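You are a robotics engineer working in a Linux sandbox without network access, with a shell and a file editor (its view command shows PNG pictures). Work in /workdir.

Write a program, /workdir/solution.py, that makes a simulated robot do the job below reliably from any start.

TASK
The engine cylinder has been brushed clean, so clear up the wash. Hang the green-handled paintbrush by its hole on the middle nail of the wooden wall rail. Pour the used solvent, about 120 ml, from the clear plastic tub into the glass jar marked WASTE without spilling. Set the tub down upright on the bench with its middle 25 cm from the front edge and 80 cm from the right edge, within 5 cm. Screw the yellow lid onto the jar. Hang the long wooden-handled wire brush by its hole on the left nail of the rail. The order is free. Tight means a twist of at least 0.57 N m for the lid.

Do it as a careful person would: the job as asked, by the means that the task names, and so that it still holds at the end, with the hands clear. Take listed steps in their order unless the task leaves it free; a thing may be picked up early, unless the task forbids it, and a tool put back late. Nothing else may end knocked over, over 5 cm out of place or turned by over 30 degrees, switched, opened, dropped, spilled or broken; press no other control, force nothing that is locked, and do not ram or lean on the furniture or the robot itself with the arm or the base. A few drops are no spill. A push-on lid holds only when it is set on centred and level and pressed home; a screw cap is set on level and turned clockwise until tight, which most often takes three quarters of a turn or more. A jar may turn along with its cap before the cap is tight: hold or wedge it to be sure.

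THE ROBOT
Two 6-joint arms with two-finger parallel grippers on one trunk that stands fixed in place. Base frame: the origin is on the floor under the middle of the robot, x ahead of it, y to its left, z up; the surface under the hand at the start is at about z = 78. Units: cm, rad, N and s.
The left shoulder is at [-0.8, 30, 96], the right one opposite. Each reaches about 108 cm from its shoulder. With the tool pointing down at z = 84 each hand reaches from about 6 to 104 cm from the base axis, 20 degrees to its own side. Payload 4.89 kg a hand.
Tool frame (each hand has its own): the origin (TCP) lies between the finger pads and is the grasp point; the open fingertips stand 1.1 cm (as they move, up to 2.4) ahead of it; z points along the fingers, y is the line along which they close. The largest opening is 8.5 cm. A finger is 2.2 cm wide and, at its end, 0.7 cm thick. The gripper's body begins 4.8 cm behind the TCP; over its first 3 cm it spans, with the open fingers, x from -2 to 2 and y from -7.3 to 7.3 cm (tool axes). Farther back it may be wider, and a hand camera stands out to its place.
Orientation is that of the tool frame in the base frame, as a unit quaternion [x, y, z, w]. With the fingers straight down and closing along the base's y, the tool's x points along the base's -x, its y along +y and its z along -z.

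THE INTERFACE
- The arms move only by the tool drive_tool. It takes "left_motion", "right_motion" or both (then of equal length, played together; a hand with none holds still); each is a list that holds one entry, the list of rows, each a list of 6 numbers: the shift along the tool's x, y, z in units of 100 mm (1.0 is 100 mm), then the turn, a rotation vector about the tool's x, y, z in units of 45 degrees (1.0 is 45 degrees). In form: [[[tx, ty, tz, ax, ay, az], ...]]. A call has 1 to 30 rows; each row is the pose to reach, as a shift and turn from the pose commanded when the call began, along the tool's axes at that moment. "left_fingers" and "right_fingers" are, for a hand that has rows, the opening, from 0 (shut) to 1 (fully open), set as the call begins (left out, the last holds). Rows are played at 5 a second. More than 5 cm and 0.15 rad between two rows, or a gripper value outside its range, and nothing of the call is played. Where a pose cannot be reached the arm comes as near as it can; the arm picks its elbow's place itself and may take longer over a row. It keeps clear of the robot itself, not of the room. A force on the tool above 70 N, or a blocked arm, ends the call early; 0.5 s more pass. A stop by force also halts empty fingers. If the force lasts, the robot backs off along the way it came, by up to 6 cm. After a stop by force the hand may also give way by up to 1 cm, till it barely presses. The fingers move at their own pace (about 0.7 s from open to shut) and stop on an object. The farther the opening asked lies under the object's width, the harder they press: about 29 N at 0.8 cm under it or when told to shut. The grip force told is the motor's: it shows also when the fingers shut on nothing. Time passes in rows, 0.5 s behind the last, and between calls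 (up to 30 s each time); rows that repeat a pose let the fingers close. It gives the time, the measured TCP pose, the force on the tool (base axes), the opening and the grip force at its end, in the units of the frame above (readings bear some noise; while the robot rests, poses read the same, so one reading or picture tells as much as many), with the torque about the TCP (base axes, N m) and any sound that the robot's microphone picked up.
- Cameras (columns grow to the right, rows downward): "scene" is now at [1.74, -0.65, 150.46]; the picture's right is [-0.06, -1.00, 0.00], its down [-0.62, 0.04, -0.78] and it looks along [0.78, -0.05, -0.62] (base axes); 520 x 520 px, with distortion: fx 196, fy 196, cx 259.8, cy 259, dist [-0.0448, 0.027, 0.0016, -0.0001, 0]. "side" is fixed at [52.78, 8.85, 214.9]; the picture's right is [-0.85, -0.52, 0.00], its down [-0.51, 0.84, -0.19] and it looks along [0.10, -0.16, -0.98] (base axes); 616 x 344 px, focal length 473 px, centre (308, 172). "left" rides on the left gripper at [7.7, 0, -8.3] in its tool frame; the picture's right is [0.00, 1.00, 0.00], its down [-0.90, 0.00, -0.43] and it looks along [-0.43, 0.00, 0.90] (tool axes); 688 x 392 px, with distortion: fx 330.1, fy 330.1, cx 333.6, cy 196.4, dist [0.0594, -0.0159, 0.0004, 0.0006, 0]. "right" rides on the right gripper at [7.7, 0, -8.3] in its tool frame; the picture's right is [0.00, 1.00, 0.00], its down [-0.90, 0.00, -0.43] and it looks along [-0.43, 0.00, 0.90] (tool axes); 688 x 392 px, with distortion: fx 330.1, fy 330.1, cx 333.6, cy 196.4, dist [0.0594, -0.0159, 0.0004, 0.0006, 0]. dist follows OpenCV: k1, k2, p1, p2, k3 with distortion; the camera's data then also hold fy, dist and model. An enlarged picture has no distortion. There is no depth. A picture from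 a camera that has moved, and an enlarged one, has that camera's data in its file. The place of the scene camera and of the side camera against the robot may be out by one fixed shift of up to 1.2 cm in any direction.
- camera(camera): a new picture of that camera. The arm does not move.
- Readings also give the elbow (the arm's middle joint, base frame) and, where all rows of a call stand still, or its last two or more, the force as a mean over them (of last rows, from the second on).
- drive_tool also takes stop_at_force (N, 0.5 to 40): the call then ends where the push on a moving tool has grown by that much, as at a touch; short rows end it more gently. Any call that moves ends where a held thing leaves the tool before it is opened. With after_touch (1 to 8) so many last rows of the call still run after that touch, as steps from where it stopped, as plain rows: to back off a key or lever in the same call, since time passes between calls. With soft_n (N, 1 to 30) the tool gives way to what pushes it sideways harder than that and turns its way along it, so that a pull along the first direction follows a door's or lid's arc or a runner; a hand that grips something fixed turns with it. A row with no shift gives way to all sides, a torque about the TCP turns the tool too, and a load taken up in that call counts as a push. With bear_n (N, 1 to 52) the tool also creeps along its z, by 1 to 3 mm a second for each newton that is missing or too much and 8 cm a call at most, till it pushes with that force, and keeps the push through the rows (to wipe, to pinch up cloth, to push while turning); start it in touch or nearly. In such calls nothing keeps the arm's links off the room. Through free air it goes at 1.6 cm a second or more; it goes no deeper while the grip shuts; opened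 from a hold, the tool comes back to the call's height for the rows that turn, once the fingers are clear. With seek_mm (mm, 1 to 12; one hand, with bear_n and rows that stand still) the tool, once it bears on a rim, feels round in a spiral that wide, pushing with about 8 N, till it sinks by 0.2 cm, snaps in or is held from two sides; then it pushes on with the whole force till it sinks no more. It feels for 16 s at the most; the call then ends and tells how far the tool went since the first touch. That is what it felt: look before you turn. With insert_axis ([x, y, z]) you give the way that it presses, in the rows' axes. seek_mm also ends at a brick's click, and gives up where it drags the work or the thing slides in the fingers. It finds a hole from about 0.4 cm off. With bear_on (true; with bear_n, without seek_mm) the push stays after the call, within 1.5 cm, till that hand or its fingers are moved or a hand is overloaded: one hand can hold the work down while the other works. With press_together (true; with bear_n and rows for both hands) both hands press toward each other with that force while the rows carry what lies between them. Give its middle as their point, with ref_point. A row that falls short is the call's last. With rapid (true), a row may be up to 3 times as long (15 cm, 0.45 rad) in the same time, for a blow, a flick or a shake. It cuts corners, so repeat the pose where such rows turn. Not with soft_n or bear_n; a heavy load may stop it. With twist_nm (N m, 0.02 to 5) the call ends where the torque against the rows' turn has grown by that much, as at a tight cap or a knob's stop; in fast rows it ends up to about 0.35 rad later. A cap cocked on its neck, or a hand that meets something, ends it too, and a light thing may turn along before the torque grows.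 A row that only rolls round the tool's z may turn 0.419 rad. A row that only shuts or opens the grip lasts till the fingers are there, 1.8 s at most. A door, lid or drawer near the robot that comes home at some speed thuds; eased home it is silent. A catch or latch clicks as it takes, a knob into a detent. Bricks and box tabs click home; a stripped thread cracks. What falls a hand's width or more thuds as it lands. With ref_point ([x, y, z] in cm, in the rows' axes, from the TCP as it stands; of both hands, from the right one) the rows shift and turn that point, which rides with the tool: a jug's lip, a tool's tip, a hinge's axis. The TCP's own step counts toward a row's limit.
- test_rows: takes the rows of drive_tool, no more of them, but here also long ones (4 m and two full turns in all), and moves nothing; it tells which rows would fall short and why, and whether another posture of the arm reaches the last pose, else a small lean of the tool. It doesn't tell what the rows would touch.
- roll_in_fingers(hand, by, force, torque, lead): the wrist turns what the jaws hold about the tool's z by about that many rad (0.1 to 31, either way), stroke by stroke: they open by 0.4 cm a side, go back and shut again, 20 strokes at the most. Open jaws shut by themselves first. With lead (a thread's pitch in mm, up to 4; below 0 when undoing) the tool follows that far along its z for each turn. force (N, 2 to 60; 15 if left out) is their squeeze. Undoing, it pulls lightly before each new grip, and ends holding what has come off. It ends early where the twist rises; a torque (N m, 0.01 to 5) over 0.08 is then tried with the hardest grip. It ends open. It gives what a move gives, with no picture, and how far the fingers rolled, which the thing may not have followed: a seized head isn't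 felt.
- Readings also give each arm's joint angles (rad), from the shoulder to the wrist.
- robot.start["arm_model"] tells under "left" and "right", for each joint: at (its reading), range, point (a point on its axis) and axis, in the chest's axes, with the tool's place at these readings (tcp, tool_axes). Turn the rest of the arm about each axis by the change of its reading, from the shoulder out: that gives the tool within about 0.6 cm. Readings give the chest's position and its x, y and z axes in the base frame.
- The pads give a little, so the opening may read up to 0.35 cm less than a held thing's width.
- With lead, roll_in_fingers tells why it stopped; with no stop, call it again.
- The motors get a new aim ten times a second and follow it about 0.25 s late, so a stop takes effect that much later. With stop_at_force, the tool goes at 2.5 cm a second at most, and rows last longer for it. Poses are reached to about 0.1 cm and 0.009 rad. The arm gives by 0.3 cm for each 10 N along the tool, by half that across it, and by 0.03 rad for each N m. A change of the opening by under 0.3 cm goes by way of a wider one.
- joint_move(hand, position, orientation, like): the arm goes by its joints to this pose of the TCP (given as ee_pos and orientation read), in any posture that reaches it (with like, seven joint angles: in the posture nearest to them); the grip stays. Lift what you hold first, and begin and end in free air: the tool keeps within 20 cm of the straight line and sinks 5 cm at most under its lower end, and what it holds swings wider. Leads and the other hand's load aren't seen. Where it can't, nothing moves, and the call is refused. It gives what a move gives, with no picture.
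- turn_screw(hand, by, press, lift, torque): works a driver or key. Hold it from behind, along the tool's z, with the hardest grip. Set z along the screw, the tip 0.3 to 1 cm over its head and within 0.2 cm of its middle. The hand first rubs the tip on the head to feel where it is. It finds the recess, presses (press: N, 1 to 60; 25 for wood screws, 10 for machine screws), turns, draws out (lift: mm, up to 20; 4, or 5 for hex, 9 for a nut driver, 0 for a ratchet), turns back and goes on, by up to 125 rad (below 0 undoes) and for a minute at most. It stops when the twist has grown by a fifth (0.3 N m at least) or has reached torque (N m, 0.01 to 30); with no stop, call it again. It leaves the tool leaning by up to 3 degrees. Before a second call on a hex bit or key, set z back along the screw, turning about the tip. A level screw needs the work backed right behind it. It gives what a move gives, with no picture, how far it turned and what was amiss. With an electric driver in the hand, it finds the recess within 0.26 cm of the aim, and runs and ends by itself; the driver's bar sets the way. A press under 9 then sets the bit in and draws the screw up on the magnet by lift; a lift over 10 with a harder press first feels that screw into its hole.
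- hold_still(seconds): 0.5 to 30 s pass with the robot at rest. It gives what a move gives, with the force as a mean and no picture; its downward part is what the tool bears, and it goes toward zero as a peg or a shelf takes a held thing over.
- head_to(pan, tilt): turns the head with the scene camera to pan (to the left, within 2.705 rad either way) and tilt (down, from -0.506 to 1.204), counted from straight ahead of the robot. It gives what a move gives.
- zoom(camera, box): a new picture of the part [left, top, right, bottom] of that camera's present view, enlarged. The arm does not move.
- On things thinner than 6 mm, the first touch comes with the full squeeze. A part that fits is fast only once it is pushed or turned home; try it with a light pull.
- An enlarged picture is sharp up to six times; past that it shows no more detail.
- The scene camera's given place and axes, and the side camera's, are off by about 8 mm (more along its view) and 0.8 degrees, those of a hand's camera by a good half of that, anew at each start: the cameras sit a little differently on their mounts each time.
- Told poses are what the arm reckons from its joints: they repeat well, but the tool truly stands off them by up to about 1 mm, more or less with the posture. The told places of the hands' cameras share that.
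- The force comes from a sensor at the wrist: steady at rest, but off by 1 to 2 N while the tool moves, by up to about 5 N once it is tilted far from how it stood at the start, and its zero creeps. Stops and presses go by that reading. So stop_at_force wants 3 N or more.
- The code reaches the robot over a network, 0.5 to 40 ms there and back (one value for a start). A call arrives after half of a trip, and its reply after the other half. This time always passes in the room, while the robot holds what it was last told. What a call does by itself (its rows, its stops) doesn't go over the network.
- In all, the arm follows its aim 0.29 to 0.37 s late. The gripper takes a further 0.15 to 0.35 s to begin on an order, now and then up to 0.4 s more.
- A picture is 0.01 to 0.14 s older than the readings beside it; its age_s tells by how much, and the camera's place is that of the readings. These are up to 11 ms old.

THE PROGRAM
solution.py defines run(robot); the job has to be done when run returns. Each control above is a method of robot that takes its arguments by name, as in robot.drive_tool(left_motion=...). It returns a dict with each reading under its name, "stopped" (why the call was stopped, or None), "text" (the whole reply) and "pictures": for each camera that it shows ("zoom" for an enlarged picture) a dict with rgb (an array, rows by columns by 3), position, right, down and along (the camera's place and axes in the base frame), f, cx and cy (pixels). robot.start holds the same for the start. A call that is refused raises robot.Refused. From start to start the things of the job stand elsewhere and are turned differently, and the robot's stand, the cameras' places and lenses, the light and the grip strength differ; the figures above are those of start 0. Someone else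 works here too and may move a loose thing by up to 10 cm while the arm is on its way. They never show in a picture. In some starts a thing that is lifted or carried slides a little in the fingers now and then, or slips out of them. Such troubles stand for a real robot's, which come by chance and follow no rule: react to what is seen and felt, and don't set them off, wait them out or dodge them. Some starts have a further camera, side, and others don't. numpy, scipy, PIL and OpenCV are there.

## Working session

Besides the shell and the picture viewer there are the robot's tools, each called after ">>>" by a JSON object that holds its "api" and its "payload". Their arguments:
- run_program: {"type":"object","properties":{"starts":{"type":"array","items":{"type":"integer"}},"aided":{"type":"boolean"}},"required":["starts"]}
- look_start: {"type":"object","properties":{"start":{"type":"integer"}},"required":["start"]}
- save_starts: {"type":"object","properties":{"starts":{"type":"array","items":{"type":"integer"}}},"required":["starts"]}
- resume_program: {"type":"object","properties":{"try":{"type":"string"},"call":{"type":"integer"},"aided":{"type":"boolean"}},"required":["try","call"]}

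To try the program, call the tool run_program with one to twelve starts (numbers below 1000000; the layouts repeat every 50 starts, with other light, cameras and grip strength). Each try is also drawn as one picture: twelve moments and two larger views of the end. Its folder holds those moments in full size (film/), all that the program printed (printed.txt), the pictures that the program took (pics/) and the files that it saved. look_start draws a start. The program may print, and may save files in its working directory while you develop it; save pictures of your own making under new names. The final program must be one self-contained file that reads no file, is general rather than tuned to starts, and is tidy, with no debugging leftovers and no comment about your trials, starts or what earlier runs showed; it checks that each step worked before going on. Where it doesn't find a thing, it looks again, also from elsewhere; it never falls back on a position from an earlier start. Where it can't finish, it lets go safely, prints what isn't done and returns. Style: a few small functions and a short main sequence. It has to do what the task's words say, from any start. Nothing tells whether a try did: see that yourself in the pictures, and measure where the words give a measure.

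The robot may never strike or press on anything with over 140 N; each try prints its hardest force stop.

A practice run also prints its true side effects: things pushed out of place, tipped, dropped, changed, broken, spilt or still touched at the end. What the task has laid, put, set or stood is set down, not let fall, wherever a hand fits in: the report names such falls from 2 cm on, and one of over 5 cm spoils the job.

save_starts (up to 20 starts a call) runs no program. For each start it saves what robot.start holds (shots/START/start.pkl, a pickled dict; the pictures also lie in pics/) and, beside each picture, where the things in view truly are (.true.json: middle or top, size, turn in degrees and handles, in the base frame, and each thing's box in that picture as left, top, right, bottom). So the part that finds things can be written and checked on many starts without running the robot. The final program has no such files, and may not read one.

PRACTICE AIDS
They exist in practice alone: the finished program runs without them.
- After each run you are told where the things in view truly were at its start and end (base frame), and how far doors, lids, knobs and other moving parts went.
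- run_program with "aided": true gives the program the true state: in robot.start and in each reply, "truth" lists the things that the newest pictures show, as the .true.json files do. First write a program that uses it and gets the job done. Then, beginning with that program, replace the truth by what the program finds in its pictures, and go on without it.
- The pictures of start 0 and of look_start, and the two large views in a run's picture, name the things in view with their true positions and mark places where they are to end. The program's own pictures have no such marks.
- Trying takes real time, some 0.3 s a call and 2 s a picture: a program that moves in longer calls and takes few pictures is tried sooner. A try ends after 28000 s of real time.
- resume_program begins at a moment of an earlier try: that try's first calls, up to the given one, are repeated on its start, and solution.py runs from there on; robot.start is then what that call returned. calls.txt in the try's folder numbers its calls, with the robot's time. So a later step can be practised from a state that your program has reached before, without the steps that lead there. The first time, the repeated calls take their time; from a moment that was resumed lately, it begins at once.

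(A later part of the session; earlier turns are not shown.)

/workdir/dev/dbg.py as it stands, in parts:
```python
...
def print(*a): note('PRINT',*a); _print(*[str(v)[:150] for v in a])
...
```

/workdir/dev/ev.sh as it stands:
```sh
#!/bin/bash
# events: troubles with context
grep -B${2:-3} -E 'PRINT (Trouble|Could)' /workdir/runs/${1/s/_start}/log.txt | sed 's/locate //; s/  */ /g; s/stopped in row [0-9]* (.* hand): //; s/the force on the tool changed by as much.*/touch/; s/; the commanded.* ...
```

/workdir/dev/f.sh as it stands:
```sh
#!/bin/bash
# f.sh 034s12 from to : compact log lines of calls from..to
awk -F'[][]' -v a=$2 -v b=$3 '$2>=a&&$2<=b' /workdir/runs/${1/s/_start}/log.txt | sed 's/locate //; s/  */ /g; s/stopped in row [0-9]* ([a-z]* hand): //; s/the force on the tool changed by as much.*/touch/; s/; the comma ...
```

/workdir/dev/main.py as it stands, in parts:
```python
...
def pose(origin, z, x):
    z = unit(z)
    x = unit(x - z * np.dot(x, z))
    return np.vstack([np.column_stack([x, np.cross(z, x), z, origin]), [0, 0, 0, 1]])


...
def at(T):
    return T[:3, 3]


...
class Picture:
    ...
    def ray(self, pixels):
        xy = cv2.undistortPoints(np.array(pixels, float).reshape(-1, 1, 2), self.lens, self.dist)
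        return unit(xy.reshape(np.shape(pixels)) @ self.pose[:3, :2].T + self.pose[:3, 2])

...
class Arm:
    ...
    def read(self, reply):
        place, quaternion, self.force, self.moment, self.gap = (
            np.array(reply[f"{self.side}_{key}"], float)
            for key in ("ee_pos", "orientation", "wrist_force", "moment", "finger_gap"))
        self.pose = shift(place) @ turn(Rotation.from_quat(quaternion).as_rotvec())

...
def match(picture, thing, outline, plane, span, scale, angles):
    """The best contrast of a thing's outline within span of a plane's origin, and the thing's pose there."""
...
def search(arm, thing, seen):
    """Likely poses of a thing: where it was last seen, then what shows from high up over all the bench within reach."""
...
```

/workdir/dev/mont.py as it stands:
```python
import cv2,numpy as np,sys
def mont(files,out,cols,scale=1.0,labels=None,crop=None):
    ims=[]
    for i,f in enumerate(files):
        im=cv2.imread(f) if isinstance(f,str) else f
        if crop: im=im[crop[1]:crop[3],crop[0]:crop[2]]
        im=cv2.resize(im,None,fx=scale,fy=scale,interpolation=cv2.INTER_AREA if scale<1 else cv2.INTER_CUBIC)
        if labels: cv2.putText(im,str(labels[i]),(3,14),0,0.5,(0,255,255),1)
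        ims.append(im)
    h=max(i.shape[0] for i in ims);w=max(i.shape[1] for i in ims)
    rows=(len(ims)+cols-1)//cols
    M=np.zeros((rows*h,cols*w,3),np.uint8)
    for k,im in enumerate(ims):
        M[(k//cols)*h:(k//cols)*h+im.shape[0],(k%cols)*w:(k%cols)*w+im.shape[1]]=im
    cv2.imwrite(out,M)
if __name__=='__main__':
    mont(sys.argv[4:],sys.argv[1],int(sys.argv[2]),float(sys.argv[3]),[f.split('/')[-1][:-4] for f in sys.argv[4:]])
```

>>> {"api": "run_program", "payload": {"starts": [150,151,152,154,155,156,157,158,159,160,161,164]}}

```text
start 150: the program ran to its end; ended at 626 s after 272 calls; force stops 0; side effects: none; picture: runs/042_start150/film.png
truly, at the start (base frame, cm): pale bristled brush middle [79.3, -27.4, 84.1], turned 54.0 degrees; middle nail top [99.5, -7.0, 130.4], turned -90.0 degrees; wash tub middle [84.7, -27.8, 80.7], turned -144.0 degrees; waste jar middle [56.9, -25.2, 84.9], turned 166.0 degrees; wash bench top [62.2, -5.0, 78.0], turned -90.0 degrees; wire brush middle [67.6, 16.3, 80.0], turned 94.0 degrees; left nail top [99.5, 4.0, 130.4], turned -90.0 degrees
truly, at the end (base frame, cm): pale bristled brush middle [99.7, -6.9, 122.8], turned 168.0 degrees; middle nail top [99.5, -7.0, 130.4], turned -90.0 degrees; wash tub middle [46.8, -4.9, 80.7], turned -180.0 degrees; waste jar middle [56.4, -25.2, 84.9], turned 168.0 degrees; wash bench top [62.2, -5.0, 78.0], turned -90.0 degrees; wire brush middle [100.1, 3.9, 117.7], turned -174.0 degrees; left nail top [99.5, 4.0, 130.4], turned -90.0 degrees; vice jaw middle [21.9, -74.0, 85.0], slid to 0.0 (shut 0.0, open 8.0)
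truly, parts that move: parts scale tare button slides from 0 (shut) to 2 (open) mm: -0 at the start, -0 to -0 on the way, -0 at the end; vice jaw slides from 0 (shut) to 80 (open) mm: 0 at the start, 0 to 0 on the way, 0 at the end; degreaser spray trigger turns from 0 (shut) to 20 (open) degrees: -0 at the start, -0 to -0 on the way, -0 at the end
The wash is cleared up.

start 151: the program ran to its end; ended at 593 s after 272 calls; force stops 0; side effects: none; picture: runs/042_start151/film.png
truly, at the start (base frame, cm): pale bristled brush middle [79.3, -22.4, 84.1], turned 54.0 degrees; middle nail top [99.5, -2.0, 130.4], turned -90.0 degrees; wash tub middle [84.7, -22.8, 80.7], turned -144.0 degrees; waste jar middle [61.9, -41.3, 84.9], turned -126.0 degrees; wash bench top [62.2, 0.0, 78.0], turned -90.0 degrees; wire brush middle [46.5, 30.4, 80.0], turned -3.0 degrees; left nail top [99.5, 9.0, 130.4], turned -90.0 degrees
truly, at the end (base frame, cm): pale bristled brush middle [99.7, -1.9, 122.8], turned 176.0 degrees; middle nail top [99.5, -2.0, 130.4], turned -90.0 degrees; wash tub middle [46.9, 0.1, 80.7], turned 180.0 degrees; waste jar middle [61.8, -41.2, 84.9], turned -130.0 degrees; wash bench top [62.2, 0.0, 78.0], turned -90.0 degrees; wire brush middle [100.7, 9.2, 117.6], turned -177.0 degrees; left nail top [99.5, 9.0, 130.4], turned -90.0 degrees; lid middle [61.8, -41.2, 91.4], turned -10.0 degrees; vice jaw middle [21.9, -69.0, 85.0], slid to 0.0 (shut 0.0, open 8.0)
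truly, parts that move: parts scale tare button slides from 0 (shut) to 2 (open) mm: -0 at the start, -0 to -0 on the way, -0 at the end; vice jaw slides from 0 (shut) to 80 (open) mm: 0 at the start, 0 to 0 on the way, 0 at the end; top spares chest drawer slides from 0 (shut) to 315 (open) mm: 0 at the start, 0 to 0 on the way, 0 at the end; second spares chest drawer slides from 0 (shut) to 315 (open) mm: 0 at the start, 0 to 0 on the way, 0 at the end
The wash is cleared up.

start 152: the program ran to its end; ended at 1196 s after 505 calls; force stops 0; side effects: none; picture: runs/042_start152/film.png
truly, at the start (base frame, cm): pale bristled brush middle [79.3, -22.4, 84.1], turned 54.0 degrees; middle nail top [99.5, -2.0, 130.4], turned -90.0 degrees; wash tub middle [84.7, -22.8, 80.7], turned -144.0 degrees; waste jar middle [55.8, -24.9, 84.9], turned 161.0 degrees; wash bench top [62.2, 0.0, 78.0], turned -90.0 degrees; wire brush middle [36.8, 20.7, 80.0], turned -33.0 degrees; left nail top [99.5, 9.0, 130.4], turned -90.0 degrees
truly, at the end (base frame, cm): pale bristled brush middle [99.6, -2.1, 122.8], turned -167.0 degrees; middle nail top [99.5, -2.0, 130.4], turned -90.0 degrees; wash tub middle [47.6, -0.2, 80.7], turned -151.0 degrees; waste jar middle [55.4, -24.4, 84.9], turned 164.0 degrees; wash bench top [62.2, 0.0, 78.0], turned -90.0 degrees; wire brush middle [101.1, 9.1, 117.5], turned 177.0 degrees; left nail top [99.5, 9.0, 130.4], turned -90.0 degrees; parts scale tare button middle [49.9, 64.5, 79.9], slid to -0.0 (shut 0.0, open 0.2); vice jaw middle [21.9, -69.0, 85.0], slid to 0.0 (shut 0.0, open 8.0)
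truly, parts that move: parts scale tare button slides from 0 (shut) to 2 (open) mm: -0 at the start, -0 to -0 on the way, -0 at the end; vice jaw slides from 0 (shut) to 80 (open) mm: 0 at the start, 0 to 0 on the way, 0 at the end; top spares chest drawer slides from 0 (shut) to 315 (open) mm: 0 at the start, 0 to 0 on the way, 0 at the end
Trouble with the wire brush: it has swung too far in the fingers
Trouble with the wire brush: the grip missed
Trouble with the wire brush: it has swung too far in the fingers
Trouble with the wire brush: it is not seen hanging on the nail
Trouble with the wire brush: the nail is not to be made out
Trouble with the wire brush: the wire brush is nowhere to be seen
Trouble with the wire brush: the wire brush is nowhere to be seen
Trouble with the wire brush: the nail is not to be made out
Trouble with the wire brush: the nail is not to be made out
Trouble with the wire brush: the nail is not to be made out
Not done: hanging the wire brush

start 154: the program ran to its end; ended at 771 s after 351 calls; force stops 0; side effects: none; picture: runs/042_start154/film.png
truly, at the start (base frame, cm): pale bristled brush middle [84.3, -17.4, 84.1], turned 54.0 degrees; middle nail top [104.5, 3.0, 130.4], turned -90.0 degrees; wash tub middle [89.7, -17.8, 80.7], turned -144.0 degrees; waste jar middle [58.1, -15.2, 84.9], turned 90.0 degrees; wash bench top [67.3, 5.0, 78.0], turned -90.0 degrees; wire brush middle [58.8, 37.2, 80.0], turned -6.0 degrees; left nail top [104.5, 14.0, 130.4], turned -90.0 degrees
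truly, at the end (base frame, cm): pale bristled brush middle [104.8, 2.9, 122.7], turned -165.0 degrees; middle nail top [104.5, 3.0, 130.4], turned -90.0 degrees; wash tub middle [51.9, 4.5, 80.7], turned -180.0 degrees; waste jar middle [58.2, -15.0, 84.9], turned 77.0 degrees; wash bench top [67.3, 5.0, 78.0], turned -90.0 degrees; wire brush middle [105.0, 13.9, 117.7], turned -173.0 degrees; left nail top [104.5, 14.0, 130.4], turned -90.0 degrees; vice jaw middle [26.9, -64.0, 85.0], slid to 0.0 (shut 0.0, open 8.0)
truly, parts that move: vice jaw slides from 0 (shut) to 80 (open) mm: 0 at the start, 0 to 0 on the way, 0 at the end; parts scale tare button slides from 0 (shut) to 2 (open) mm: -0 at the start, -0 to -0 on the way, -0 at the end; top spares chest drawer slides from 0 (shut) to 315 (open) mm: 0 at the start, 0 to 0 on the way, 0 at the end
Trouble with the paintbrush: the grip missed
Trouble with the paintbrush: the left arm did not get through (stopped in row 11 (left hand): the held thing left the tool; the commanded pose is now 
The wash is cleared up.

start 155: the program ran to its end; ended at 744 s after 344 calls; force stops 0; side effects: none; picture: runs/042_start155/film.png
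truly, at the start (base frame, cm): pale bristled brush middle [79.3, -27.4, 84.1], turned 54.0 degrees; middle nail top [99.5, -7.0, 130.4], turned -90.0 degrees; wash tub middle [84.7, -27.8, 80.7], turned -144.0 degrees; waste jar middle [54.8, -42.1, 84.9], turned 159.0 degrees; wash bench top [62.2, -5.0, 78.0], turned -90.0 degrees; wire brush middle [64.1, 31.8, 80.0], turned 167.0 degrees; left nail top [99.5, 4.0, 130.4], turned -90.0 degrees
truly, at the end (base frame, cm): pale bristled brush middle [99.6, -6.9, 122.8], turned 164.0 degrees; middle nail top [99.5, -7.0, 130.4], turned -90.0 degrees; wash tub middle [46.8, -4.8, 80.7], turned 180.0 degrees; waste jar middle [54.8, -42.4, 84.9], turned 148.0 degrees; wash bench top [62.2, -5.0, 78.0], turned -90.0 degrees; wire brush middle [100.2, 3.9, 117.7], turned -173.0 degrees; left nail top [99.5, 4.0, 130.4], turned -90.0 degrees; lid middle [54.8, -42.4, 91.4], turned -15.0 degrees; vice jaw middle [21.9, -74.0, 85.0], slid to 0.0 (shut 0.0, open 8.0)
truly, parts that move: parts scale tare button slides from 0 (shut) to 2 (open) mm: -0 at the start, -0 to -0 on the way, -0 at the end; vice jaw slides from 0 (shut) to 80 (open) mm: 0 at the start, 0 to 0 on the way, 0 at the end; degreaser spray trigger turns from 0 (shut) to 20 (open) degrees: -0 at the start, -0 to -0 on the way, -0 at the end
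Trouble with the wire brush: the grip missed
Trouble with the tub: the right arm did not get through (stopped in row 9 (right hand): the held thing left the tool; the commanded pose is now the me
The wash is cleared up.

start 156: the program ran to its end; ended at 605 s after 278 calls; force stops 0; side effects: none; picture: runs/042_start156/film.png
truly, at the start (base frame, cm): pale bristled brush middle [79.3, -17.4, 84.1], turned 54.0 degrees; middle nail top [99.5, 3.0, 130.4], turned -90.0 degrees; wash tub middle [84.7, -17.8, 80.7], turned -144.0 degrees; waste jar middle [64.0, -35.4, 84.9], turned -11.0 degrees; wash bench top [62.3, 5.0, 78.0], turned -90.0 degrees; wire brush middle [47.7, 39.5, 80.0], turned -51.0 degrees; left nail top [99.5, 14.0, 130.4], turned -90.0 degrees
truly, at the end (base frame, cm): pale bristled brush middle [99.4, 3.1, 122.8], turned -179.0 degrees; middle nail top [99.5, 3.0, 130.4], turned -90.0 degrees; wash tub middle [47.0, 4.4, 80.7], turned 179.0 degrees; waste jar middle [63.9, -35.3, 84.9], turned -19.0 degrees; wash bench top [62.3, 5.0, 78.0], turned -90.0 degrees; wire brush middle [99.9, 14.1, 117.7], turned 177.0 degrees; left nail top [99.5, 14.0, 130.4], turned -90.0 degrees; vice jaw middle [22.0, -64.0, 85.0], slid to 0.0 (shut 0.0, open 8.0); lid middle [63.9, -35.3, 91.4], turned -16.0 degrees
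truly, parts that move: parts scale tare button slides from 0 (shut) to 2 (open) mm: -0 at the start, -0 to -0 on the way, -0 at the end; vice jaw slides from 0 (shut) to 80 (open) mm: 0 at the start, 0 to 0 on the way, 0 at the end; top spares chest drawer slides from 0 (shut) to 315 (open) mm: 0 at the start, 0 to 0 on the way, 0 at the end
The wash is cleared up.

start 157: the program ran to its end; ended at 606 s after 273 calls; force stops 0; side effects: none; picture: runs/042_start157/film.png
truly, at the start (base frame, cm): pale bristled brush middle [79.3, -22.4, 84.1], turned 54.0 degrees; middle nail top [99.5, -2.0, 130.4], turned -90.0 degrees; wash tub middle [84.7, -22.8, 80.7], turned -144.0 degrees; waste jar middle [51.8, -43.0, 84.9], turned 15.0 degrees; wash bench top [62.2, 0.0, 78.0], turned -90.0 degrees; wire brush middle [45.3, 26.2, 80.0], turned 65.0 degrees; left nail top [99.5, 9.0, 130.4], turned -90.0 degrees
truly, at the end (base frame, cm): pale bristled brush middle [99.5, -2.0, 122.8], turned -179.0 degrees; middle nail top [99.5, -2.0, 130.4], turned -90.0 degrees; wash tub middle [46.9, 0.2, 80.7], turned -180.0 degrees; waste jar middle [51.8, -43.1, 84.9], turned 11.0 degrees; wash bench top [62.2, 0.0, 78.0], turned -90.0 degrees; wire brush middle [100.0, 9.1, 117.7], turned 176.0 degrees; left nail top [99.5, 9.0, 130.4], turned -90.0 degrees; lid middle [51.8, -43.1, 91.4], turned -19.0 degrees; vice jaw middle [21.9, -69.0, 85.0], slid to 0.0 (shut 0.0, open 8.0)
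truly, parts that move: parts scale tare button slides from 0 (shut) to 2 (open) mm: -0 at the start, -0 to -0 on the way, -0 at the end; vice jaw slides from 0 (shut) to 80 (open) mm: 0 at the start, 0 to 0 on the way, 0 at the end; top spares chest drawer slides from 0 (shut) to 315 (open) mm: 0 at the start, 0 to 0 on the way, 0 at the end
The wash is cleared up.

start 158: the program ran to its end; ended at 596 s after 270 calls; force stops 0; side effects: none; picture: runs/042_start158/film.png
truly, at the start (base frame, cm): pale bristled brush middle [79.3, -22.4, 84.1], turned 54.0 degrees; middle nail top [99.5, -2.0, 130.4], turned -90.0 degrees; wash tub middle [84.7, -22.8, 80.7], turned -144.0 degrees; waste jar middle [57.1, -32.6, 84.9], turned -42.0 degrees; wash bench top [62.2, 0.0, 78.0], turned -90.0 degrees; wire brush middle [57.3, 29.6, 80.0], turned 156.0 degrees; left nail top [99.5, 9.0, 130.4], turned -90.0 degrees
truly, at the end (base frame, cm): pale bristled brush middle [99.7, -1.9, 122.7], turned 163.0 degrees; middle nail top [99.5, -2.0, 130.4], turned -90.0 degrees; wash tub middle [46.9, 0.3, 80.7], turned 180.0 degrees; waste jar middle [57.1, -32.5, 84.9], turned -45.0 degrees; wash bench top [62.2, 0.0, 78.0], turned -90.0 degrees; wire brush middle [100.0, 9.1, 117.7], turned 176.0 degrees; left nail top [99.5, 9.0, 130.4], turned -90.0 degrees; lid middle [57.1, -32.5, 91.4], turned -3.0 degrees; vice jaw middle [21.9, -69.0, 85.0], slid to 0.0 (shut 0.0, open 8.0)
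truly, parts that move: parts scale tare button slides from 0 (shut) to 2 (open) mm: -0 at the start, -0 to -0 on the way, -0 at the end; vice jaw slides from 0 (shut) to 80 (open) mm: 0 at the start, 0 to 0 on the way, 0 at the end
The wash is cleared up.

start 159: the program ran to its end; ended at 705 s after 310 calls; force stops 0; side effects: none; picture: runs/042_start159/film.png
truly, at the start (base frame, cm): pale bristled brush middle [79.3, -27.4, 84.1], turned 54.0 degrees; middle nail top [99.5, -7.0, 130.4], turned -90.0 degrees; wash tub middle [84.7, -27.8, 80.7], turned -144.0 degrees; waste jar middle [53.6, -48.1, 84.9], turned -80.0 degrees; wash bench top [62.2, -5.0, 78.0], turned -90.0 degrees; wire brush middle [45.6, 14.5, 80.0], turned 157.0 degrees; left nail top [99.5, 4.0, 130.4], turned -90.0 degrees
truly, at the end (base frame, cm): pale bristled brush middle [99.5, -7.1, 122.8], turned -168.0 degrees; middle nail top [99.5, -7.0, 130.4], turned -90.0 degrees; wash tub middle [46.9, -4.6, 80.7], turned -180.0 degrees; waste jar middle [53.5, -48.0, 84.9], turned -85.0 degrees; wash bench top [62.2, -5.0, 78.0], turned -90.0 degrees; wire brush middle [100.1, 4.1, 117.7], turned 175.0 degrees; left nail top [99.5, 4.0, 130.4], turned -90.0 degrees; lid middle [53.5, -48.0, 91.4], turned -15.0 degrees; vice jaw middle [21.9, -74.0, 85.0], slid to 0.0 (shut 0.0, open 8.0)
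truly, parts that move: parts scale tare button slides from 0 (shut) to 2 (open) mm: -0 at the start, -0 to -0 on the way, -0 at the end; vice jaw slides from 0 (shut) to 80 (open) mm: 0 at the start, 0 to 0 on the way, 0 at the end; top spares chest drawer slides from 0 (shut) to 315 (open) mm: 0 at the start, 0 to 0 on the way, 0 at the end
Trouble with the wire brush: it has swung too far in the fingers
The wash is cleared up.

start 160: the program ran to its end; ended at 683 s after 312 calls; force stops 0; side effects: none; picture: runs/042_start160/film.png
truly, at the start (base frame, cm): pale bristled brush middle [79.3, -22.4, 84.1], turned 54.0 degrees; middle nail top [99.5, -2.0, 130.4], turned -90.0 degrees; wash tub middle [84.7, -22.8, 80.7], turned -144.0 degrees; waste jar middle [61.0, -30.5, 84.9], turned -86.0 degrees; wash bench top [62.2, 0.0, 78.0], turned -90.0 degrees; wire brush middle [45.1, 25.3, 80.0], turned -107.0 degrees; left nail top [99.5, 9.0, 130.4], turned -90.0 degrees
truly, at the end (base frame, cm): pale bristled brush middle [99.5, -2.1, 122.8], turned -173.0 degrees; middle nail top [99.5, -2.0, 130.4], turned -90.0 degrees; wash tub middle [46.8, -0.1, 80.7], turned 180.0 degrees; waste jar middle [61.6, -30.8, 84.9], turned -103.0 degrees; wash bench top [62.2, 0.0, 78.0], turned -90.0 degrees; wire brush middle [100.0, 9.1, 117.7], turned 175.0 degrees; left nail top [99.5, 9.0, 130.4], turned -90.0 degrees; vice jaw middle [21.9, -69.0, 85.0], slid to 0.0 (shut 0.0, open 8.0); lid middle [61.6, -30.8, 91.4], turned -15.0 degrees
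truly, parts that move: parts scale tare button slides from 0 (shut) to 2 (open) mm: -0 at the start, -0 to -0 on the way, -0 at the end; vice jaw slides from 0 (shut) to 80 (open) mm: 0 at the start, 0 to 0 on the way, 0 at the end; top spares chest drawer slides from 0 (shut) to 315 (open) mm: 0 at the start, 0 to 0 on the way, 0 at the end
The wash is cleared up.

start 161: the program ran to its end; ended at 721 s after 327 calls; force stops 0; side effects: none; picture: runs/042_start161/film.png
truly, at the start (base frame, cm): pale bristled brush middle [79.3, -22.4, 84.1], turned 54.0 degrees; middle nail top [99.5, -2.0, 130.4], turned -90.0 degrees; wash tub middle [84.7, -22.8, 80.7], turned -144.0 degrees; waste jar middle [54.6, -39.2, 84.9], turned -9.0 degrees; wash bench top [62.2, 0.0, 78.0], turned -90.0 degrees; wire brush middle [55.0, 29.4, 80.0], turned -65.0 degrees; left nail top [99.5, 9.0, 130.4], turned -90.0 degrees
truly, at the end (base frame, cm): pale bristled brush middle [99.8, -2.0, 122.7], turned 169.0 degrees; middle nail top [99.5, -2.0, 130.4], turned -90.0 degrees; wash tub middle [46.6, 0.2, 80.7], turned 180.0 degrees; waste jar middle [54.6, -39.0, 84.9], turned -10.0 degrees; wash bench top [62.2, 0.0, 78.0], turned -90.0 degrees; wire brush middle [100.0, 8.9, 117.7], turned -173.0 degrees; left nail top [99.5, 9.0, 130.4], turned -90.0 degrees; lid middle [54.6, -39.0, 91.4], turned -11.0 degrees; vice jaw middle [21.9, -69.0, 85.0], slid to 0.0 (shut 0.0, open 8.0)
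truly, parts that move: parts scale tare button slides from 0 (shut) to 2 (open) mm: -0 at the start, -0 to -0 on the way, -0 at the end; vice jaw slides from 0 (shut) to 80 (open) mm: 0 at the start, 0 to 0 on the way, 0 at the end; top spares chest drawer slides from 0 (shut) to 315 (open) mm: 0 at the start, 0 to 0 on the way, 0 at the end
Trouble with the tub: the right arm did not get through (stopped in row 9 (right hand): the held thing left the tool; the commanded pose is now the me
Trouble with the tub: the right arm did not get through (stopped in row 12 (right hand): the held thing left the tool; the commanded pose is now the m
The wash is cleared up.

start 164: the program ran to its end; ended at 691 s after 316 calls; force stops 0; side effects: none; picture: runs/042_start164/film.png
truly, at the start (base frame, cm): pale bristled brush middle [79.3, -22.4, 84.1], turned 54.0 degrees; middle nail top [99.5, -2.0, 130.4], turned -90.0 degrees; wash tub middle [84.7, -22.8, 80.7], turned -144.0 degrees; waste jar middle [55.4, -20.6, 84.9], turned 175.0 degrees; wash bench top [62.2, 0.0, 78.0], turned -90.0 degrees; wire brush middle [48.0, 23.5, 80.0], turned 32.0 degrees; left nail top [99.5, 9.0, 130.4], turned -90.0 degrees
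truly, at the end (base frame, cm): pale bristled brush middle [99.7, -2.0, 122.8], turned 171.0 degrees; middle nail top [99.5, -2.0, 130.4], turned -90.0 degrees; wash tub middle [47.0, 0.3, 80.7], turned -180.0 degrees; waste jar middle [55.6, -20.6, 84.9], turned 166.0 degrees; wash bench top [62.2, 0.0, 78.0], turned -90.0 degrees; wire brush middle [100.2, 8.9, 117.7], turned -169.0 degrees; left nail top [99.5, 9.0, 130.4], turned -90.0 degrees; vice jaw middle [21.9, -69.0, 85.0], slid to 0.0 (shut 0.0, open 8.0)
truly, parts that move: parts scale tare button slides from 0 (shut) to 2 (open) mm: -0 at the start, -0 to -0 on the way, -0 at the end; vice jaw slides from 0 (shut) to 80 (open) mm: 0 at the start, 0 to 0 on the way, 0 at the end; top spares chest drawer slides from 0 (shut) to 315 (open) mm: 0 at the start, 0 to 0 on the way, 0 at the end
The wash is cleared up.
```

```bash
cd /workdir/dev; grep -E '# (thread|hangs|sight)|PRINT|STEP' ../runs/042_start152/log.txt | sed -n '12,75p' | cut -c1-110; ls ../runs/042_start152/pics | wc -l; cat pv.py
```

```text
[92] # sight 0.82 1.01
[92] # sight 0.82 0.99
[96] # sight 0.64 1.01
[96] # sight 0.64 1.01
[96] # sight 0.64 0.99
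[96] # thread [ 2.51 -0.02 -0.44] [7.03 0.04 2.57] [-0.02 -6.52  0.35]
[103] # hangs 1.00
[105] STEP the wire brush
[108] # sight 0.68 1.09
[110] # sight 0.68 1.09
[111] # hangs 0.00
[129] # sight 0.11 0.70
[129] # sight 0.08 0.70
[129] # sight 0.08 0.70
[129] PRINT Trouble with the wire brush: it has swung too far in the fingers
[144] # sight 0.69 1.09
[146] # sight 0.70 1.09
[147] # hangs 0.00
[158] PRINT Trouble with the wire brush: the grip missed
[165] # sight 0.67 1.09
[167] # sight 0.69 1.09
[168] # hangs 0.00
[189] # sight 0.11 1.31
[189] # sight 0.08 0.70
[189] # sight 0.04 0.86
[189] PRINT Trouble with the wire brush: it has swung too far in the fingers
[204] # sight 0.69 1.09
[206] # sight 0.70 1.09
[207] # hangs 0.00
[225] # sight 0.11 1.39
[225] # sight 0.16 1.09
[225] # sight 0.13 1.01
[227] # sight 0.22 0.93
[229] # sight 0.47 1.01
[231] # sight 0.18 1.01
[231] # sight 0.19 0.97
[231] # sight 0.19 1.01
[235] # sight 0.31 0.99
[235] # sight 0.33 0.97
[235] # sight 0.32 1.01
[235] # thread [ 2.69 -0.14 -0.35] [ 5.44  0.   -2.93] [ 0.01 23.14  0.05]
[242] # hangs 0.59
[242] PRINT Trouble with the wire brush: it is not seen hanging on the nail
[249] # sight 0.33 1.31
[251] # sight 0.36 1.01
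[253] # sight 0.31 1.03
[255] # sight 0.42 1.01
[255] PRINT Trouble with the wire brush: the nail is not to be made out
[261] # sight 0.33 1.03
[263] # sight 0.35 1.01
[265] # sight 0.30 0.95
[267] # sight 0.43 1.03
[268] # hangs 0.53
[290] PRINT Trouble with the wire brush: the wire brush is nowhere to be seen
[295] # sight 0.35 1.39
[297] # sight 0.37 1.01
[299] # sight 0.31 0.97
[301] # sight 0.40 1.01
[302] # hangs 0.53
[324] PRINT Trouble with the wire brush: the wire brush is nowhere to be seen
[329] # sight 0.35 1.09
[331] # sight 0.35 1.01
[333] # sight 0.33 0.74
[335] # sight 0.42 1.01
244
import sys,glob,re,json,cv2,numpy as np,os
from mont import mont
def files(run):
    d=f'/workdir/runs/{run}'
    calls=[int(re.match(r'\s*(\d+)',l).group(1)) for l in open(d+'/calls.txt') if re.match(r'\s*\d+',l) and re.search(r'\b(camera|zoom)\b',l)]
    f=sorted((p for p in glob.glob(d+'/pics/*.png') if not os.path.basename(p).startswith('000_')),key=lambda p:int(os.path.basename(p).split('_')[0]))
    return dict(zip(calls[-len(f):],f))
def pic(run,call,cast=np.ones(3),err=np.eye(4)):
    from main import Picture
    f=files(run)[call]; d=json.load(open(f[:-3]+'json')); d['rgb']=cv2.imread(f)[...,::-1]
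    return Picture({k:(np.array(v) if isinstance(v,list) else v) for k,v in d.items()},err,cast)
if __name__=='__main__':
    if os.path.exists('/tmp/a.png'): os.remove('/tmp/a.png')
    F=[];N=[]
    for a in sys.argv[3:]:
        r,c=a.split(':'); r=r.replace('s','_start'); m=files(r)
        for k in c.split(','):
            for j in ([j for j in m if int(k.split('-')[0])<=j<=int(k.split('-')[1])] if '-' in k else [int(k)]): F.append(m[j]); N.append(f'{a.split(":")[0]}:{j}')
    mont(F,'/tmp/a.png',int(sys.argv[1]),float(sys.argv[2]),N)
```

```bash
cd /workdir/dev; ./ev.sh 042s155 4; echo; ./ev.sh 042s161 4; echo; ./ev.sh 042s154 3; echo; for d in ../runs/042_*; do echo $d $(grep -E '# (tighten)' $d/log.txt | sed 's/.*tighten//' | awk '{print $1, $(NF-2), $(NF-1), $NF}'); done
```

```text
[121] . l 7 t 284.90 [69.9 30.58 87.88] F [0.0 -0.2 -0.4] gap 4.52 0.10
[122] . l 17 t 289.00 [69.94 30.61 80.96] F [0.9 -0.5 0.5] gap 4.52 0.00
[123] . l 1 t 289.80 [69.94 30.61 80.96] F [1.0 -0.5 0.5] gap 4.52 0.00
[124] . l 4 t 291.90 [69.93 30.61 80.96] F [0.6 -0.3 -0.2] gap 0.00 18.30
[124] ! the wire brush: the grip missed
[210] . r 29 t 509.60 [41.89 -33.69 102.15] F [1.0 -0.1 1.1] gap 0.27 17.70
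[211] . r 3 t 510.90 [41.94 -33.7 104.02] F [1.0 -0.8 0.2] gap 0.27 18.20
[212] . r 16 t 514.80 [39.44 -4.9 104.06] F [1.0 -1.5 -0.5] gap 0.27 18.10
[213] . r 9 t 517.40 [39.43 -4.86 91.42] F [0.9 -0.4 1.1] gap 0.00 17.20 !! heard: thud the held thing left the tool
[213] ! the tub:  (the held thing left the tool

[182] . r 29 t 445.40 [40.48 -33.1 101.5] F [-0.1 0.2 0.0] gap 0.29 19.60
[183] . r 4 t 446.90 [40.49 -33.1 104.0] F [-0.2 0.0 -0.5] gap 0.29 19.80
[184] . r 18 t 451.20 [39.28 0.17 104.01] F [-0.4 0.2 -0.5] gap 0.29 19.70
[185] . r 9 t 453.90 [39.28 0.18 91.4] F [-0.2 0.1 -0.1] gap 0.00 18.10 !! heard: thud the held thing left the tool
[185] ! the tub:  (the held thing left the tool
[201] . r 1 t 490.30 [40.19 0.19 82.42] F [-0.3 0.1 0.4] gap 3.17 0.00
[202] . r 4 t 492.40 [40.19 0.19 82.41] F [-0.5 0.5 0.2] gap 0.29 20.00
[203] . r 9 t 494.90 [40.2 0.17 85.44] F [-0.3 0.5 -0.3] gap 0.29 20.00
[204] . r 12 t 498.40 [40.27 0.13 104.05] F [-0.6 -0.1 -0.4] gap 0.00 20.10 !! heard: thud the held thing left the tool
[204] ! the tub:  (the held thing left the tool

[95] . l 17 t 235.50 [56.88 5.21 80.95] F [-0.5 0.2 1.4] gap 3.02 0.60 !! touch
[96] . l 1 t 236.30 [56.87 5.22 80.96] F [-0.1 0.1 0.9] gap 3.02 0.10
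[97] . l 4 t 238.20 [56.87 5.22 80.96] F [-0.3 0.4 0.4] gap 0.00 27.20
[97] ! the paintbrush: the grip missed
[125] . l 9 t 300.20 [52.83 8.87 83.66] F [-0.1 0.2 -0.4] gap 1.51 36.40
[126] . l 13 t 303.50 [52.85 8.82 104.02] F [-0.1 0.5 -0.6] gap 1.51 37.30
[127] . l 12 t 306.20 [62.0 17.9 117.96] F [-0.2 0.3 -0.1] gap 0.00 29.90 !! heard: thud the held thing left the tool
[127] ! the paintbrush:  (the held thing left the tool

../runs/042_start150 4.64 0.67 0.75 0.79]
../runs/042_start151 4.60 0.63 0.7 0.82]
../runs/042_start152 4.80 0.71 0.76 0.87]
../runs/042_start154 4.80 0.71 0.73 0.87]
../runs/042_start155 4.96 0.61 0.73 0.79]
../runs/042_start156 4.88 0.76 0.77 0.76]
../runs/042_start157 4.64 0.71 0.76 0.78]
../runs/042_start158 4.64 0.7 0.77 0.82]
../runs/042_start159 4.64 0.75 0.8 ]
../runs/042_start160 4.80 0.48 0.63 0.67] 0.12 0.12 0.72 0.85]
../runs/042_start161 4.80 0.4 0.21 0.83]
../runs/042_start164 4.80 0.65 0.65 0.64] 0.16 0.7 0.7 0.82]
```

```bash
cd /workdir/dev; python3 pv.py 4 0.55 042s152:129,189,225,231,235,242,249,268; ./f.sh 042s152 112 131 130
```

```text
[112] . l 29 [41.94 57.95 122.0] F [1.2 0.0 -0.1] gap 8.52 0.20
[113] . l 20 [33.71 21.48 119.02] F [0.5 0.3 0.2] gap 8.52 0.10
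[114] . l 3 [33.71 21.48 119.02] F [0.7 0.6 0.1] gap 8.52 0.00
[115] wire brush 13 c 0.78 ok [36.7 20.78 81.4 ] err 0.78 0.71 0.43
[116] . l 11 [32.0 23.77 103.99] F [0.7 0.0 0.3] gap 8.52 0.10
[117] . l 7 [31.99 23.77 94.87] F [0.6 0.0 0.9] gap 8.52 0.00
[118] wire brush 13 c 0.88 ok [36.63 20.9 81.4 ] err 0.88 0.73 0.43
[119] . l 7 [31.84 23.84 87.89] F [0.0 -0.2 0.6] gap 4.52 0.00
[120] . l 17 [31.88 23.87 80.89] F [0.2 0.0 0.7] gap 4.52 0.00
[121] . l 1 [31.87 23.87 80.89] F [0.1 -0.2 0.5] gap 4.52 0.10
[122] . l 4 [31.87 23.87 80.89] F [0.2 0.0 0.7] gap 2.04 20.70
[123] . l 9 [31.87 23.9 83.85] F [-0.1 -0.3 -0.9] gap 2.04 21.00
[124] . l 13 [31.87 23.88 104.01] F [0.0 0.1 -1.4] gap 2.04 21.00
[125] . l 18 [62.01 24.06 118.01] F [-0.1 -0.7 -1.1] gap 2.04 20.60
[126] . l 30 [69.48 15.27 124.97] F [0.7 2.2 -2.0] gap 2.04 20.20
[127] . l 19 [73.43 10.71 128.61] F [1.1 2.7 -2.4] gap 2.04 20.80
[128] . l 10 [87.17 10.74 132.21] F [1.2 2.7 -2.4] gap 2.04 20.50
[129] # sight 0.11 0.70
[129] # sight 0.08 0.70
[129] # sight 0.08 0.70
[129] ! the wire brush: it has swung too far in the fingers
[130] . r 5 [42.06 -57.93 121.97] F [0.0 0.6 0.3] gap 8.52 0.10
[131] . l 18 [72.14 10.74 132.18] F [2.0 2.4 -2.2] gap 2.04 20.90
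```

View /tmp/a.png

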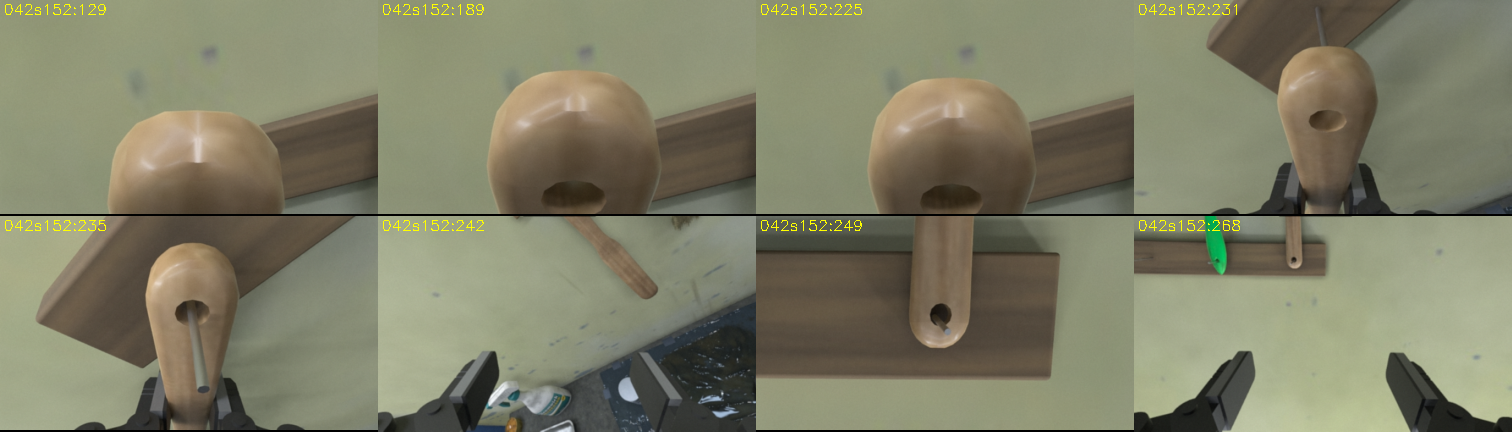

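```bash
cd /workdir/dev; python3 - <<'E'
import glob,re
for d in sorted(glob.glob('../runs/03[6-9]_*')+glob.glob('../runs/04*_*')):
    try: L=open(d+'/log.txt').read().split('\n')
    except: continue
    on=False; out=[]; f=None; pb=[]
    for l in L:
        if 'STEP' in l: on='wire' in l; st=l
        m=re.search(r'gap (\d\.\d+) (\d+\.\d+)',l)
        if on and m and 1.8<float(m[1])<2.4 and f is None: f=m[2]
        if on and ('# thread' in l): out.append(re.sub(r'\s+',' ',l.split(']',2)[2]))
        if on and 'PRINT' in l: out.append(l.split(':')[-1][:22])
        if not on and '# thread' in l: pb.append(re.sub(r'\s+',' ',l.split(']',2)[2]).split(']')[0])
    print(d[8:],f,pb,out)
E
```

```text
036_start62 30.80 [] [' [6.45 0.15 1.04] [-0.08 -6.6 1.33]']
037_start52 None [] []
038_start52 None [] []
039_start52 None [] []
040_start52 None [] []
041_start103 28.50 [' [6.2 0.12 2.75'] [' [ 6.28 0.23 -0.05] [-0.12 -6.96 2.04]']
041_start113 41.80 [' [6.46 0.08 2.96'] [' [6.36 0.08 1.43] [ -0.06 -10.16 0.67]']
041_start115 34.90 [' [6.48 0.03 2.99'] [' [ 6.42 -0.01 0.13] [ 0.01 -8.18 -0.12]']
041_start12 33.30 [' [6.97 0.03 3.16'] [' [ 6.32 -0.01 1.42] [ 0.01 -10.25 -0.12]']
041_start122 37.00 [' [ 6.43 -0.01 2.91'] [' [6.46 0.12 0.13] [-0.08 -8.14 1.08]']
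041_start128 25.50 [' [6.44 0.01 2.73'] [' [ 6.48 0.11 -0.04] [-0.06 -6.69 0.99]']
041_start141 26.10 [' [6.39 0.09 2.97'] [' [6.54 0.04 1.05] [-0.02 -6.52 0.31]']
041_start144 29.10 [' [7.04 0.16 2.59'] [' [6.85 0.14 0. ] [-0.06 -6.22 1.16]']
041_start86 32.40 [' [6.64 0.01 2.97'] [' [ 6.37 -0. 0.3 ] [ 0. -9.77 -0. ]']
041_start99 22.00 [' [6.83 0.08 2.36'] [' [ 5.63 0.13 -2.94] [ 0.23 22.28 1.18]', ' [ 5.96 0.07 -1.91] [ 0.06 11.42 0.62]']
042_start150 34.90 [' [6.53 0.11 2.73'] [' [6.5 0.14 0.13] [-0.09 -8.08 1.21]']
042_start151 20.40 [' [6.93 0.09 2.8 '] [' [ 5.58 0.13 -3.28] [ 0.27 26.19 1.16]']
042_start152 20.70 [' [7.03 0.04 2.57'] [' it has swung too far ', ' the grip missed', ' it has swung too far ', ' [ 5.44 0. -2.93] [ 0.01 23.14 0.05]', ' it is not seen hangin', ' the nail is not to be', ' the wire brush is now', ' the wire brush is now', ' the nail is not to be', ' the nail is not to be', ' the nail is not to be']
042_start154 37.00 [' [6.17 0.1 2.27'] [' [6.19 0.13 0.09] [-0.09 -8.43 1.23]']
042_start155 23.00 [' [6.49 0.06 2.73'] [' the grip missed', ' [ 5.97 -0.14 0.09] [ 0.1 -8.69 -1.35]']
042_start156 43.70 [' [6.94 0. 2.96'] [' [6.46 0.08 0.13] [-0.05 -8.19 0.67]']
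042_start157 44.10 [' [6.42 0.12 2.71'] [' [5.99 0.1 0.05] [-0.07 -8.6 0.94]']
042_start158 22.60 [' [6.49 0.09 2.72'] [' [6.45 0.06 0.14] [-0.03 -8.18 0.49]']
042_start159 43.90 [' [6.49 0.05 2.96'] [' it has swung too far ', ' [ 6.38 -0.01 0.13] [ 0.01 -8.39 -0.12]']
042_start160 32.80 [' [ 6.34 -0.05 2.92'] [' [6.45 0.14 0.13] [-0.09 -8.12 1.22]']
042_start161 25.20 [' [6.98 0.04 2.34'] [' [ 6.17 0. -0.08] [-0. -7.03 0. ]']
042_start164 29.90 [' [6.46 0.12 2.74'] [' [ 6.17 0.12 -1.51] [0.07 6.85 1.11]']
```

```bash
cd /workdir/dev; python3 - <<'E'
import glob,re,pickle,numpy as np
np.set_printoptions(precision=2,suppress=True,linewidth=200)
import builtins; builtins.DEBUG=lambda *a:None
from main import *
lim=[]
for f in sorted(glob.glob('../shots/*/start.pkl')):
    s=pickle.load(open(f,'rb'))
    class R: start=s
    for side in('left','right'):
        a=Arm(R,side); r=a.first.ray([340,0])@a.pose[:3,:3]; e=at(a.mount)
        lim.append([*e,*[e[0]+(z-e[2])*r[0]/r[2] for z in(0,1,2)],a.first.lens[0,0]])
lim=np.array(lim); print(np.percentile(lim,[0,5,50,95,100],axis=0))
S={'paint':[],'wire':[]}; N=[]
for d in sorted(glob.glob('../runs/04[12]_*')):
    by={}
    for l in open(d+'/log.txt'):
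        if 'STEP' in l: k='wire' if 'wire' in l else 'paint'
        m=re.match(r'\[(\d+)\] # sight (\S+)',l)
        if m: by.setdefault((k,m[1]),[]).append(float(m[2]))
    for (k,n),v in by.items():
        (S[k] if len(v)==3 else N).append(v[-1])
for k in S: print(k,np.sort(S[k]))
print(np.sort(N)[:40])
E
./ev.sh 042s159 5
```

```text
[[  7.57  -0.14  -8.43   8.27   8.35   8.44 330.1 ]
 [  7.59  -0.09  -8.4    8.28   8.37   8.45 330.1 ]
 [  7.68   0.    -8.26   8.39   8.47   8.56 330.1 ]
 [  7.79   0.09  -8.17   8.49   8.57   8.65 330.1 ]
 [  7.86   0.14  -8.09   8.56   8.65   8.73 330.1 ]]
paint [0.6  0.6  0.61 0.62 0.63 0.63 0.63 0.64 0.64 0.64 0.65 0.65 0.65 0.66 0.66 0.71 0.72 0.73 0.75 0.75 0.76 0.77 0.78 0.8  0.8  0.8  0.81 0.81 0.81 0.81 0.81 0.81 0.82 0.82 0.82 0.82 0.82 0.82 0.82
 0.82 0.83 0.83 0.83 0.84 0.84 0.84 0.84 0.85 0.85 0.85 0.86 0.86 0.86 0.86 0.86 0.87 0.87 0.87 0.87 0.87 0.88 0.88 0.88 0.88 0.9  0.9 ]
wire [0.04 0.06 0.08 0.08 0.13 0.16 0.18 0.19 0.2  0.2  0.26 0.28 0.29 0.3  0.3  0.3  0.31 0.31 0.31 0.31 0.32 0.32 0.32 0.32 0.32 0.32 0.32 0.33 0.33 0.33 0.34 0.34 0.35 0.35 0.37 0.38 0.4  0.4  0.41
 0.42 0.42 0.42 0.43 0.43 0.43 0.43 0.44 0.44 0.45 0.45 0.45 0.45 0.45 0.47 0.47 0.47 0.49 0.51 0.51 0.52 0.52 0.52 0.53 0.53 0.53 0.54 0.54 0.55 0.56 0.57 0.57 0.58]
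[0.21 0.22 0.3  0.31 0.31 0.32 0.32 0.32 0.33 0.33 0.33 0.33 0.34 0.35 0.35 0.35 0.35 0.36 0.36 0.37 0.37 0.37 0.4  0.41 0.42 0.42 0.43 0.43 0.43 0.44 0.44 0.47 0.51 0.51 0.51 0.52 0.52 0.53 0.54
 0.54]
[128] . l 25 t 305.50 [73.33 5.71 128.62] F [-2.0 3.3 -5.7] gap 2.24 43.80
[129] . l 10 t 308.10 [87.11 5.69 132.16] F [-1.4 2.8 -6.2] gap 2.24 43.90
[130] # sight 0.10 0.77
[130] # sight 0.10 0.70
[130] # sight 0.06 0.93
[130] ! the wire brush: it has swung too far in the fingers
```

```bash
cd /workdir/dev; grep -n -E 'sight|thread' ../runs/042_start151/log.txt | tail -14 | cut -d: -f2 | cut -c1-90; ./f.sh 042s159 122 128 120; python3 - <<'E'
import re
for r in ('151','164','158'):
    n=[re.match(r'\[(\d+)\]',l)[1] for l in open(f'../runs/042_start{r}/log.txt') if '# sight' in l]
    print(r,[k for k in sorted(set(n),key=int) if n.count(k)==3])
E
```

```text
[111] # sight 0.70 1.07
[113] # sight 0.74 1.09
[132] # sight 0.09 1.28
[132] # sight 0.13 1.16
[132] # sight 0.16 0.99
[134] # sight 0.36 1.01
[136] # sight 0.44 1.03
[138] # sight 0.18 1.01
[138] # sight 0.18 1.03
[138] # sight 0.18 1.01
[142] # sight 0.29 0.97
[142] # sight 0.33 0.95
[142] # sight 0.33 1.01
[142] # thread [ 3.22 -0.13 -0.49] [ 5.58  0.13 -3.28] [ 0.27 26.19  1.16]
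[122] . l 17 [51.01 12.17 80.87] F [0.5 -0.3 -0.9] gap 4.51 0.00
[123] . l 1 [51.01 12.17 80.87] F [0.5 -0.3 -0.9] gap 4.51 0.10
[124] . l 4 [51.01 12.17 80.88] F [0.1 0.1 -0.7] gap 2.24 43.90
[125] . l 9 [51.04 12.14 83.92] F [0.2 -0.2 -2.3] gap 2.24 43.80
[126] . l 13 [51.08 12.13 103.97] F [0.6 0.1 -2.6] gap 2.24 43.80
[127] . l 12 [61.98 19.01 117.92] F [-0.5 -0.5 -2.8] gap 2.24 43.30
[128] . l 25 [73.33 5.71 128.62] F [-2.0 3.3 -5.7] gap 2.24 43.80
151 ['86', '92', '99', '132', '138', '142']
164 ['86', '92', '97', '130', '136', '140']
158 ['86', '92', '95', '128', '134', '138']
```

```bash
cd /workdir/dev; python3 pv.py 4 0.5 042s159:130 042s151:132,138,142 042s164:130,136 042s158:128,134
```

```text
(no output)
```

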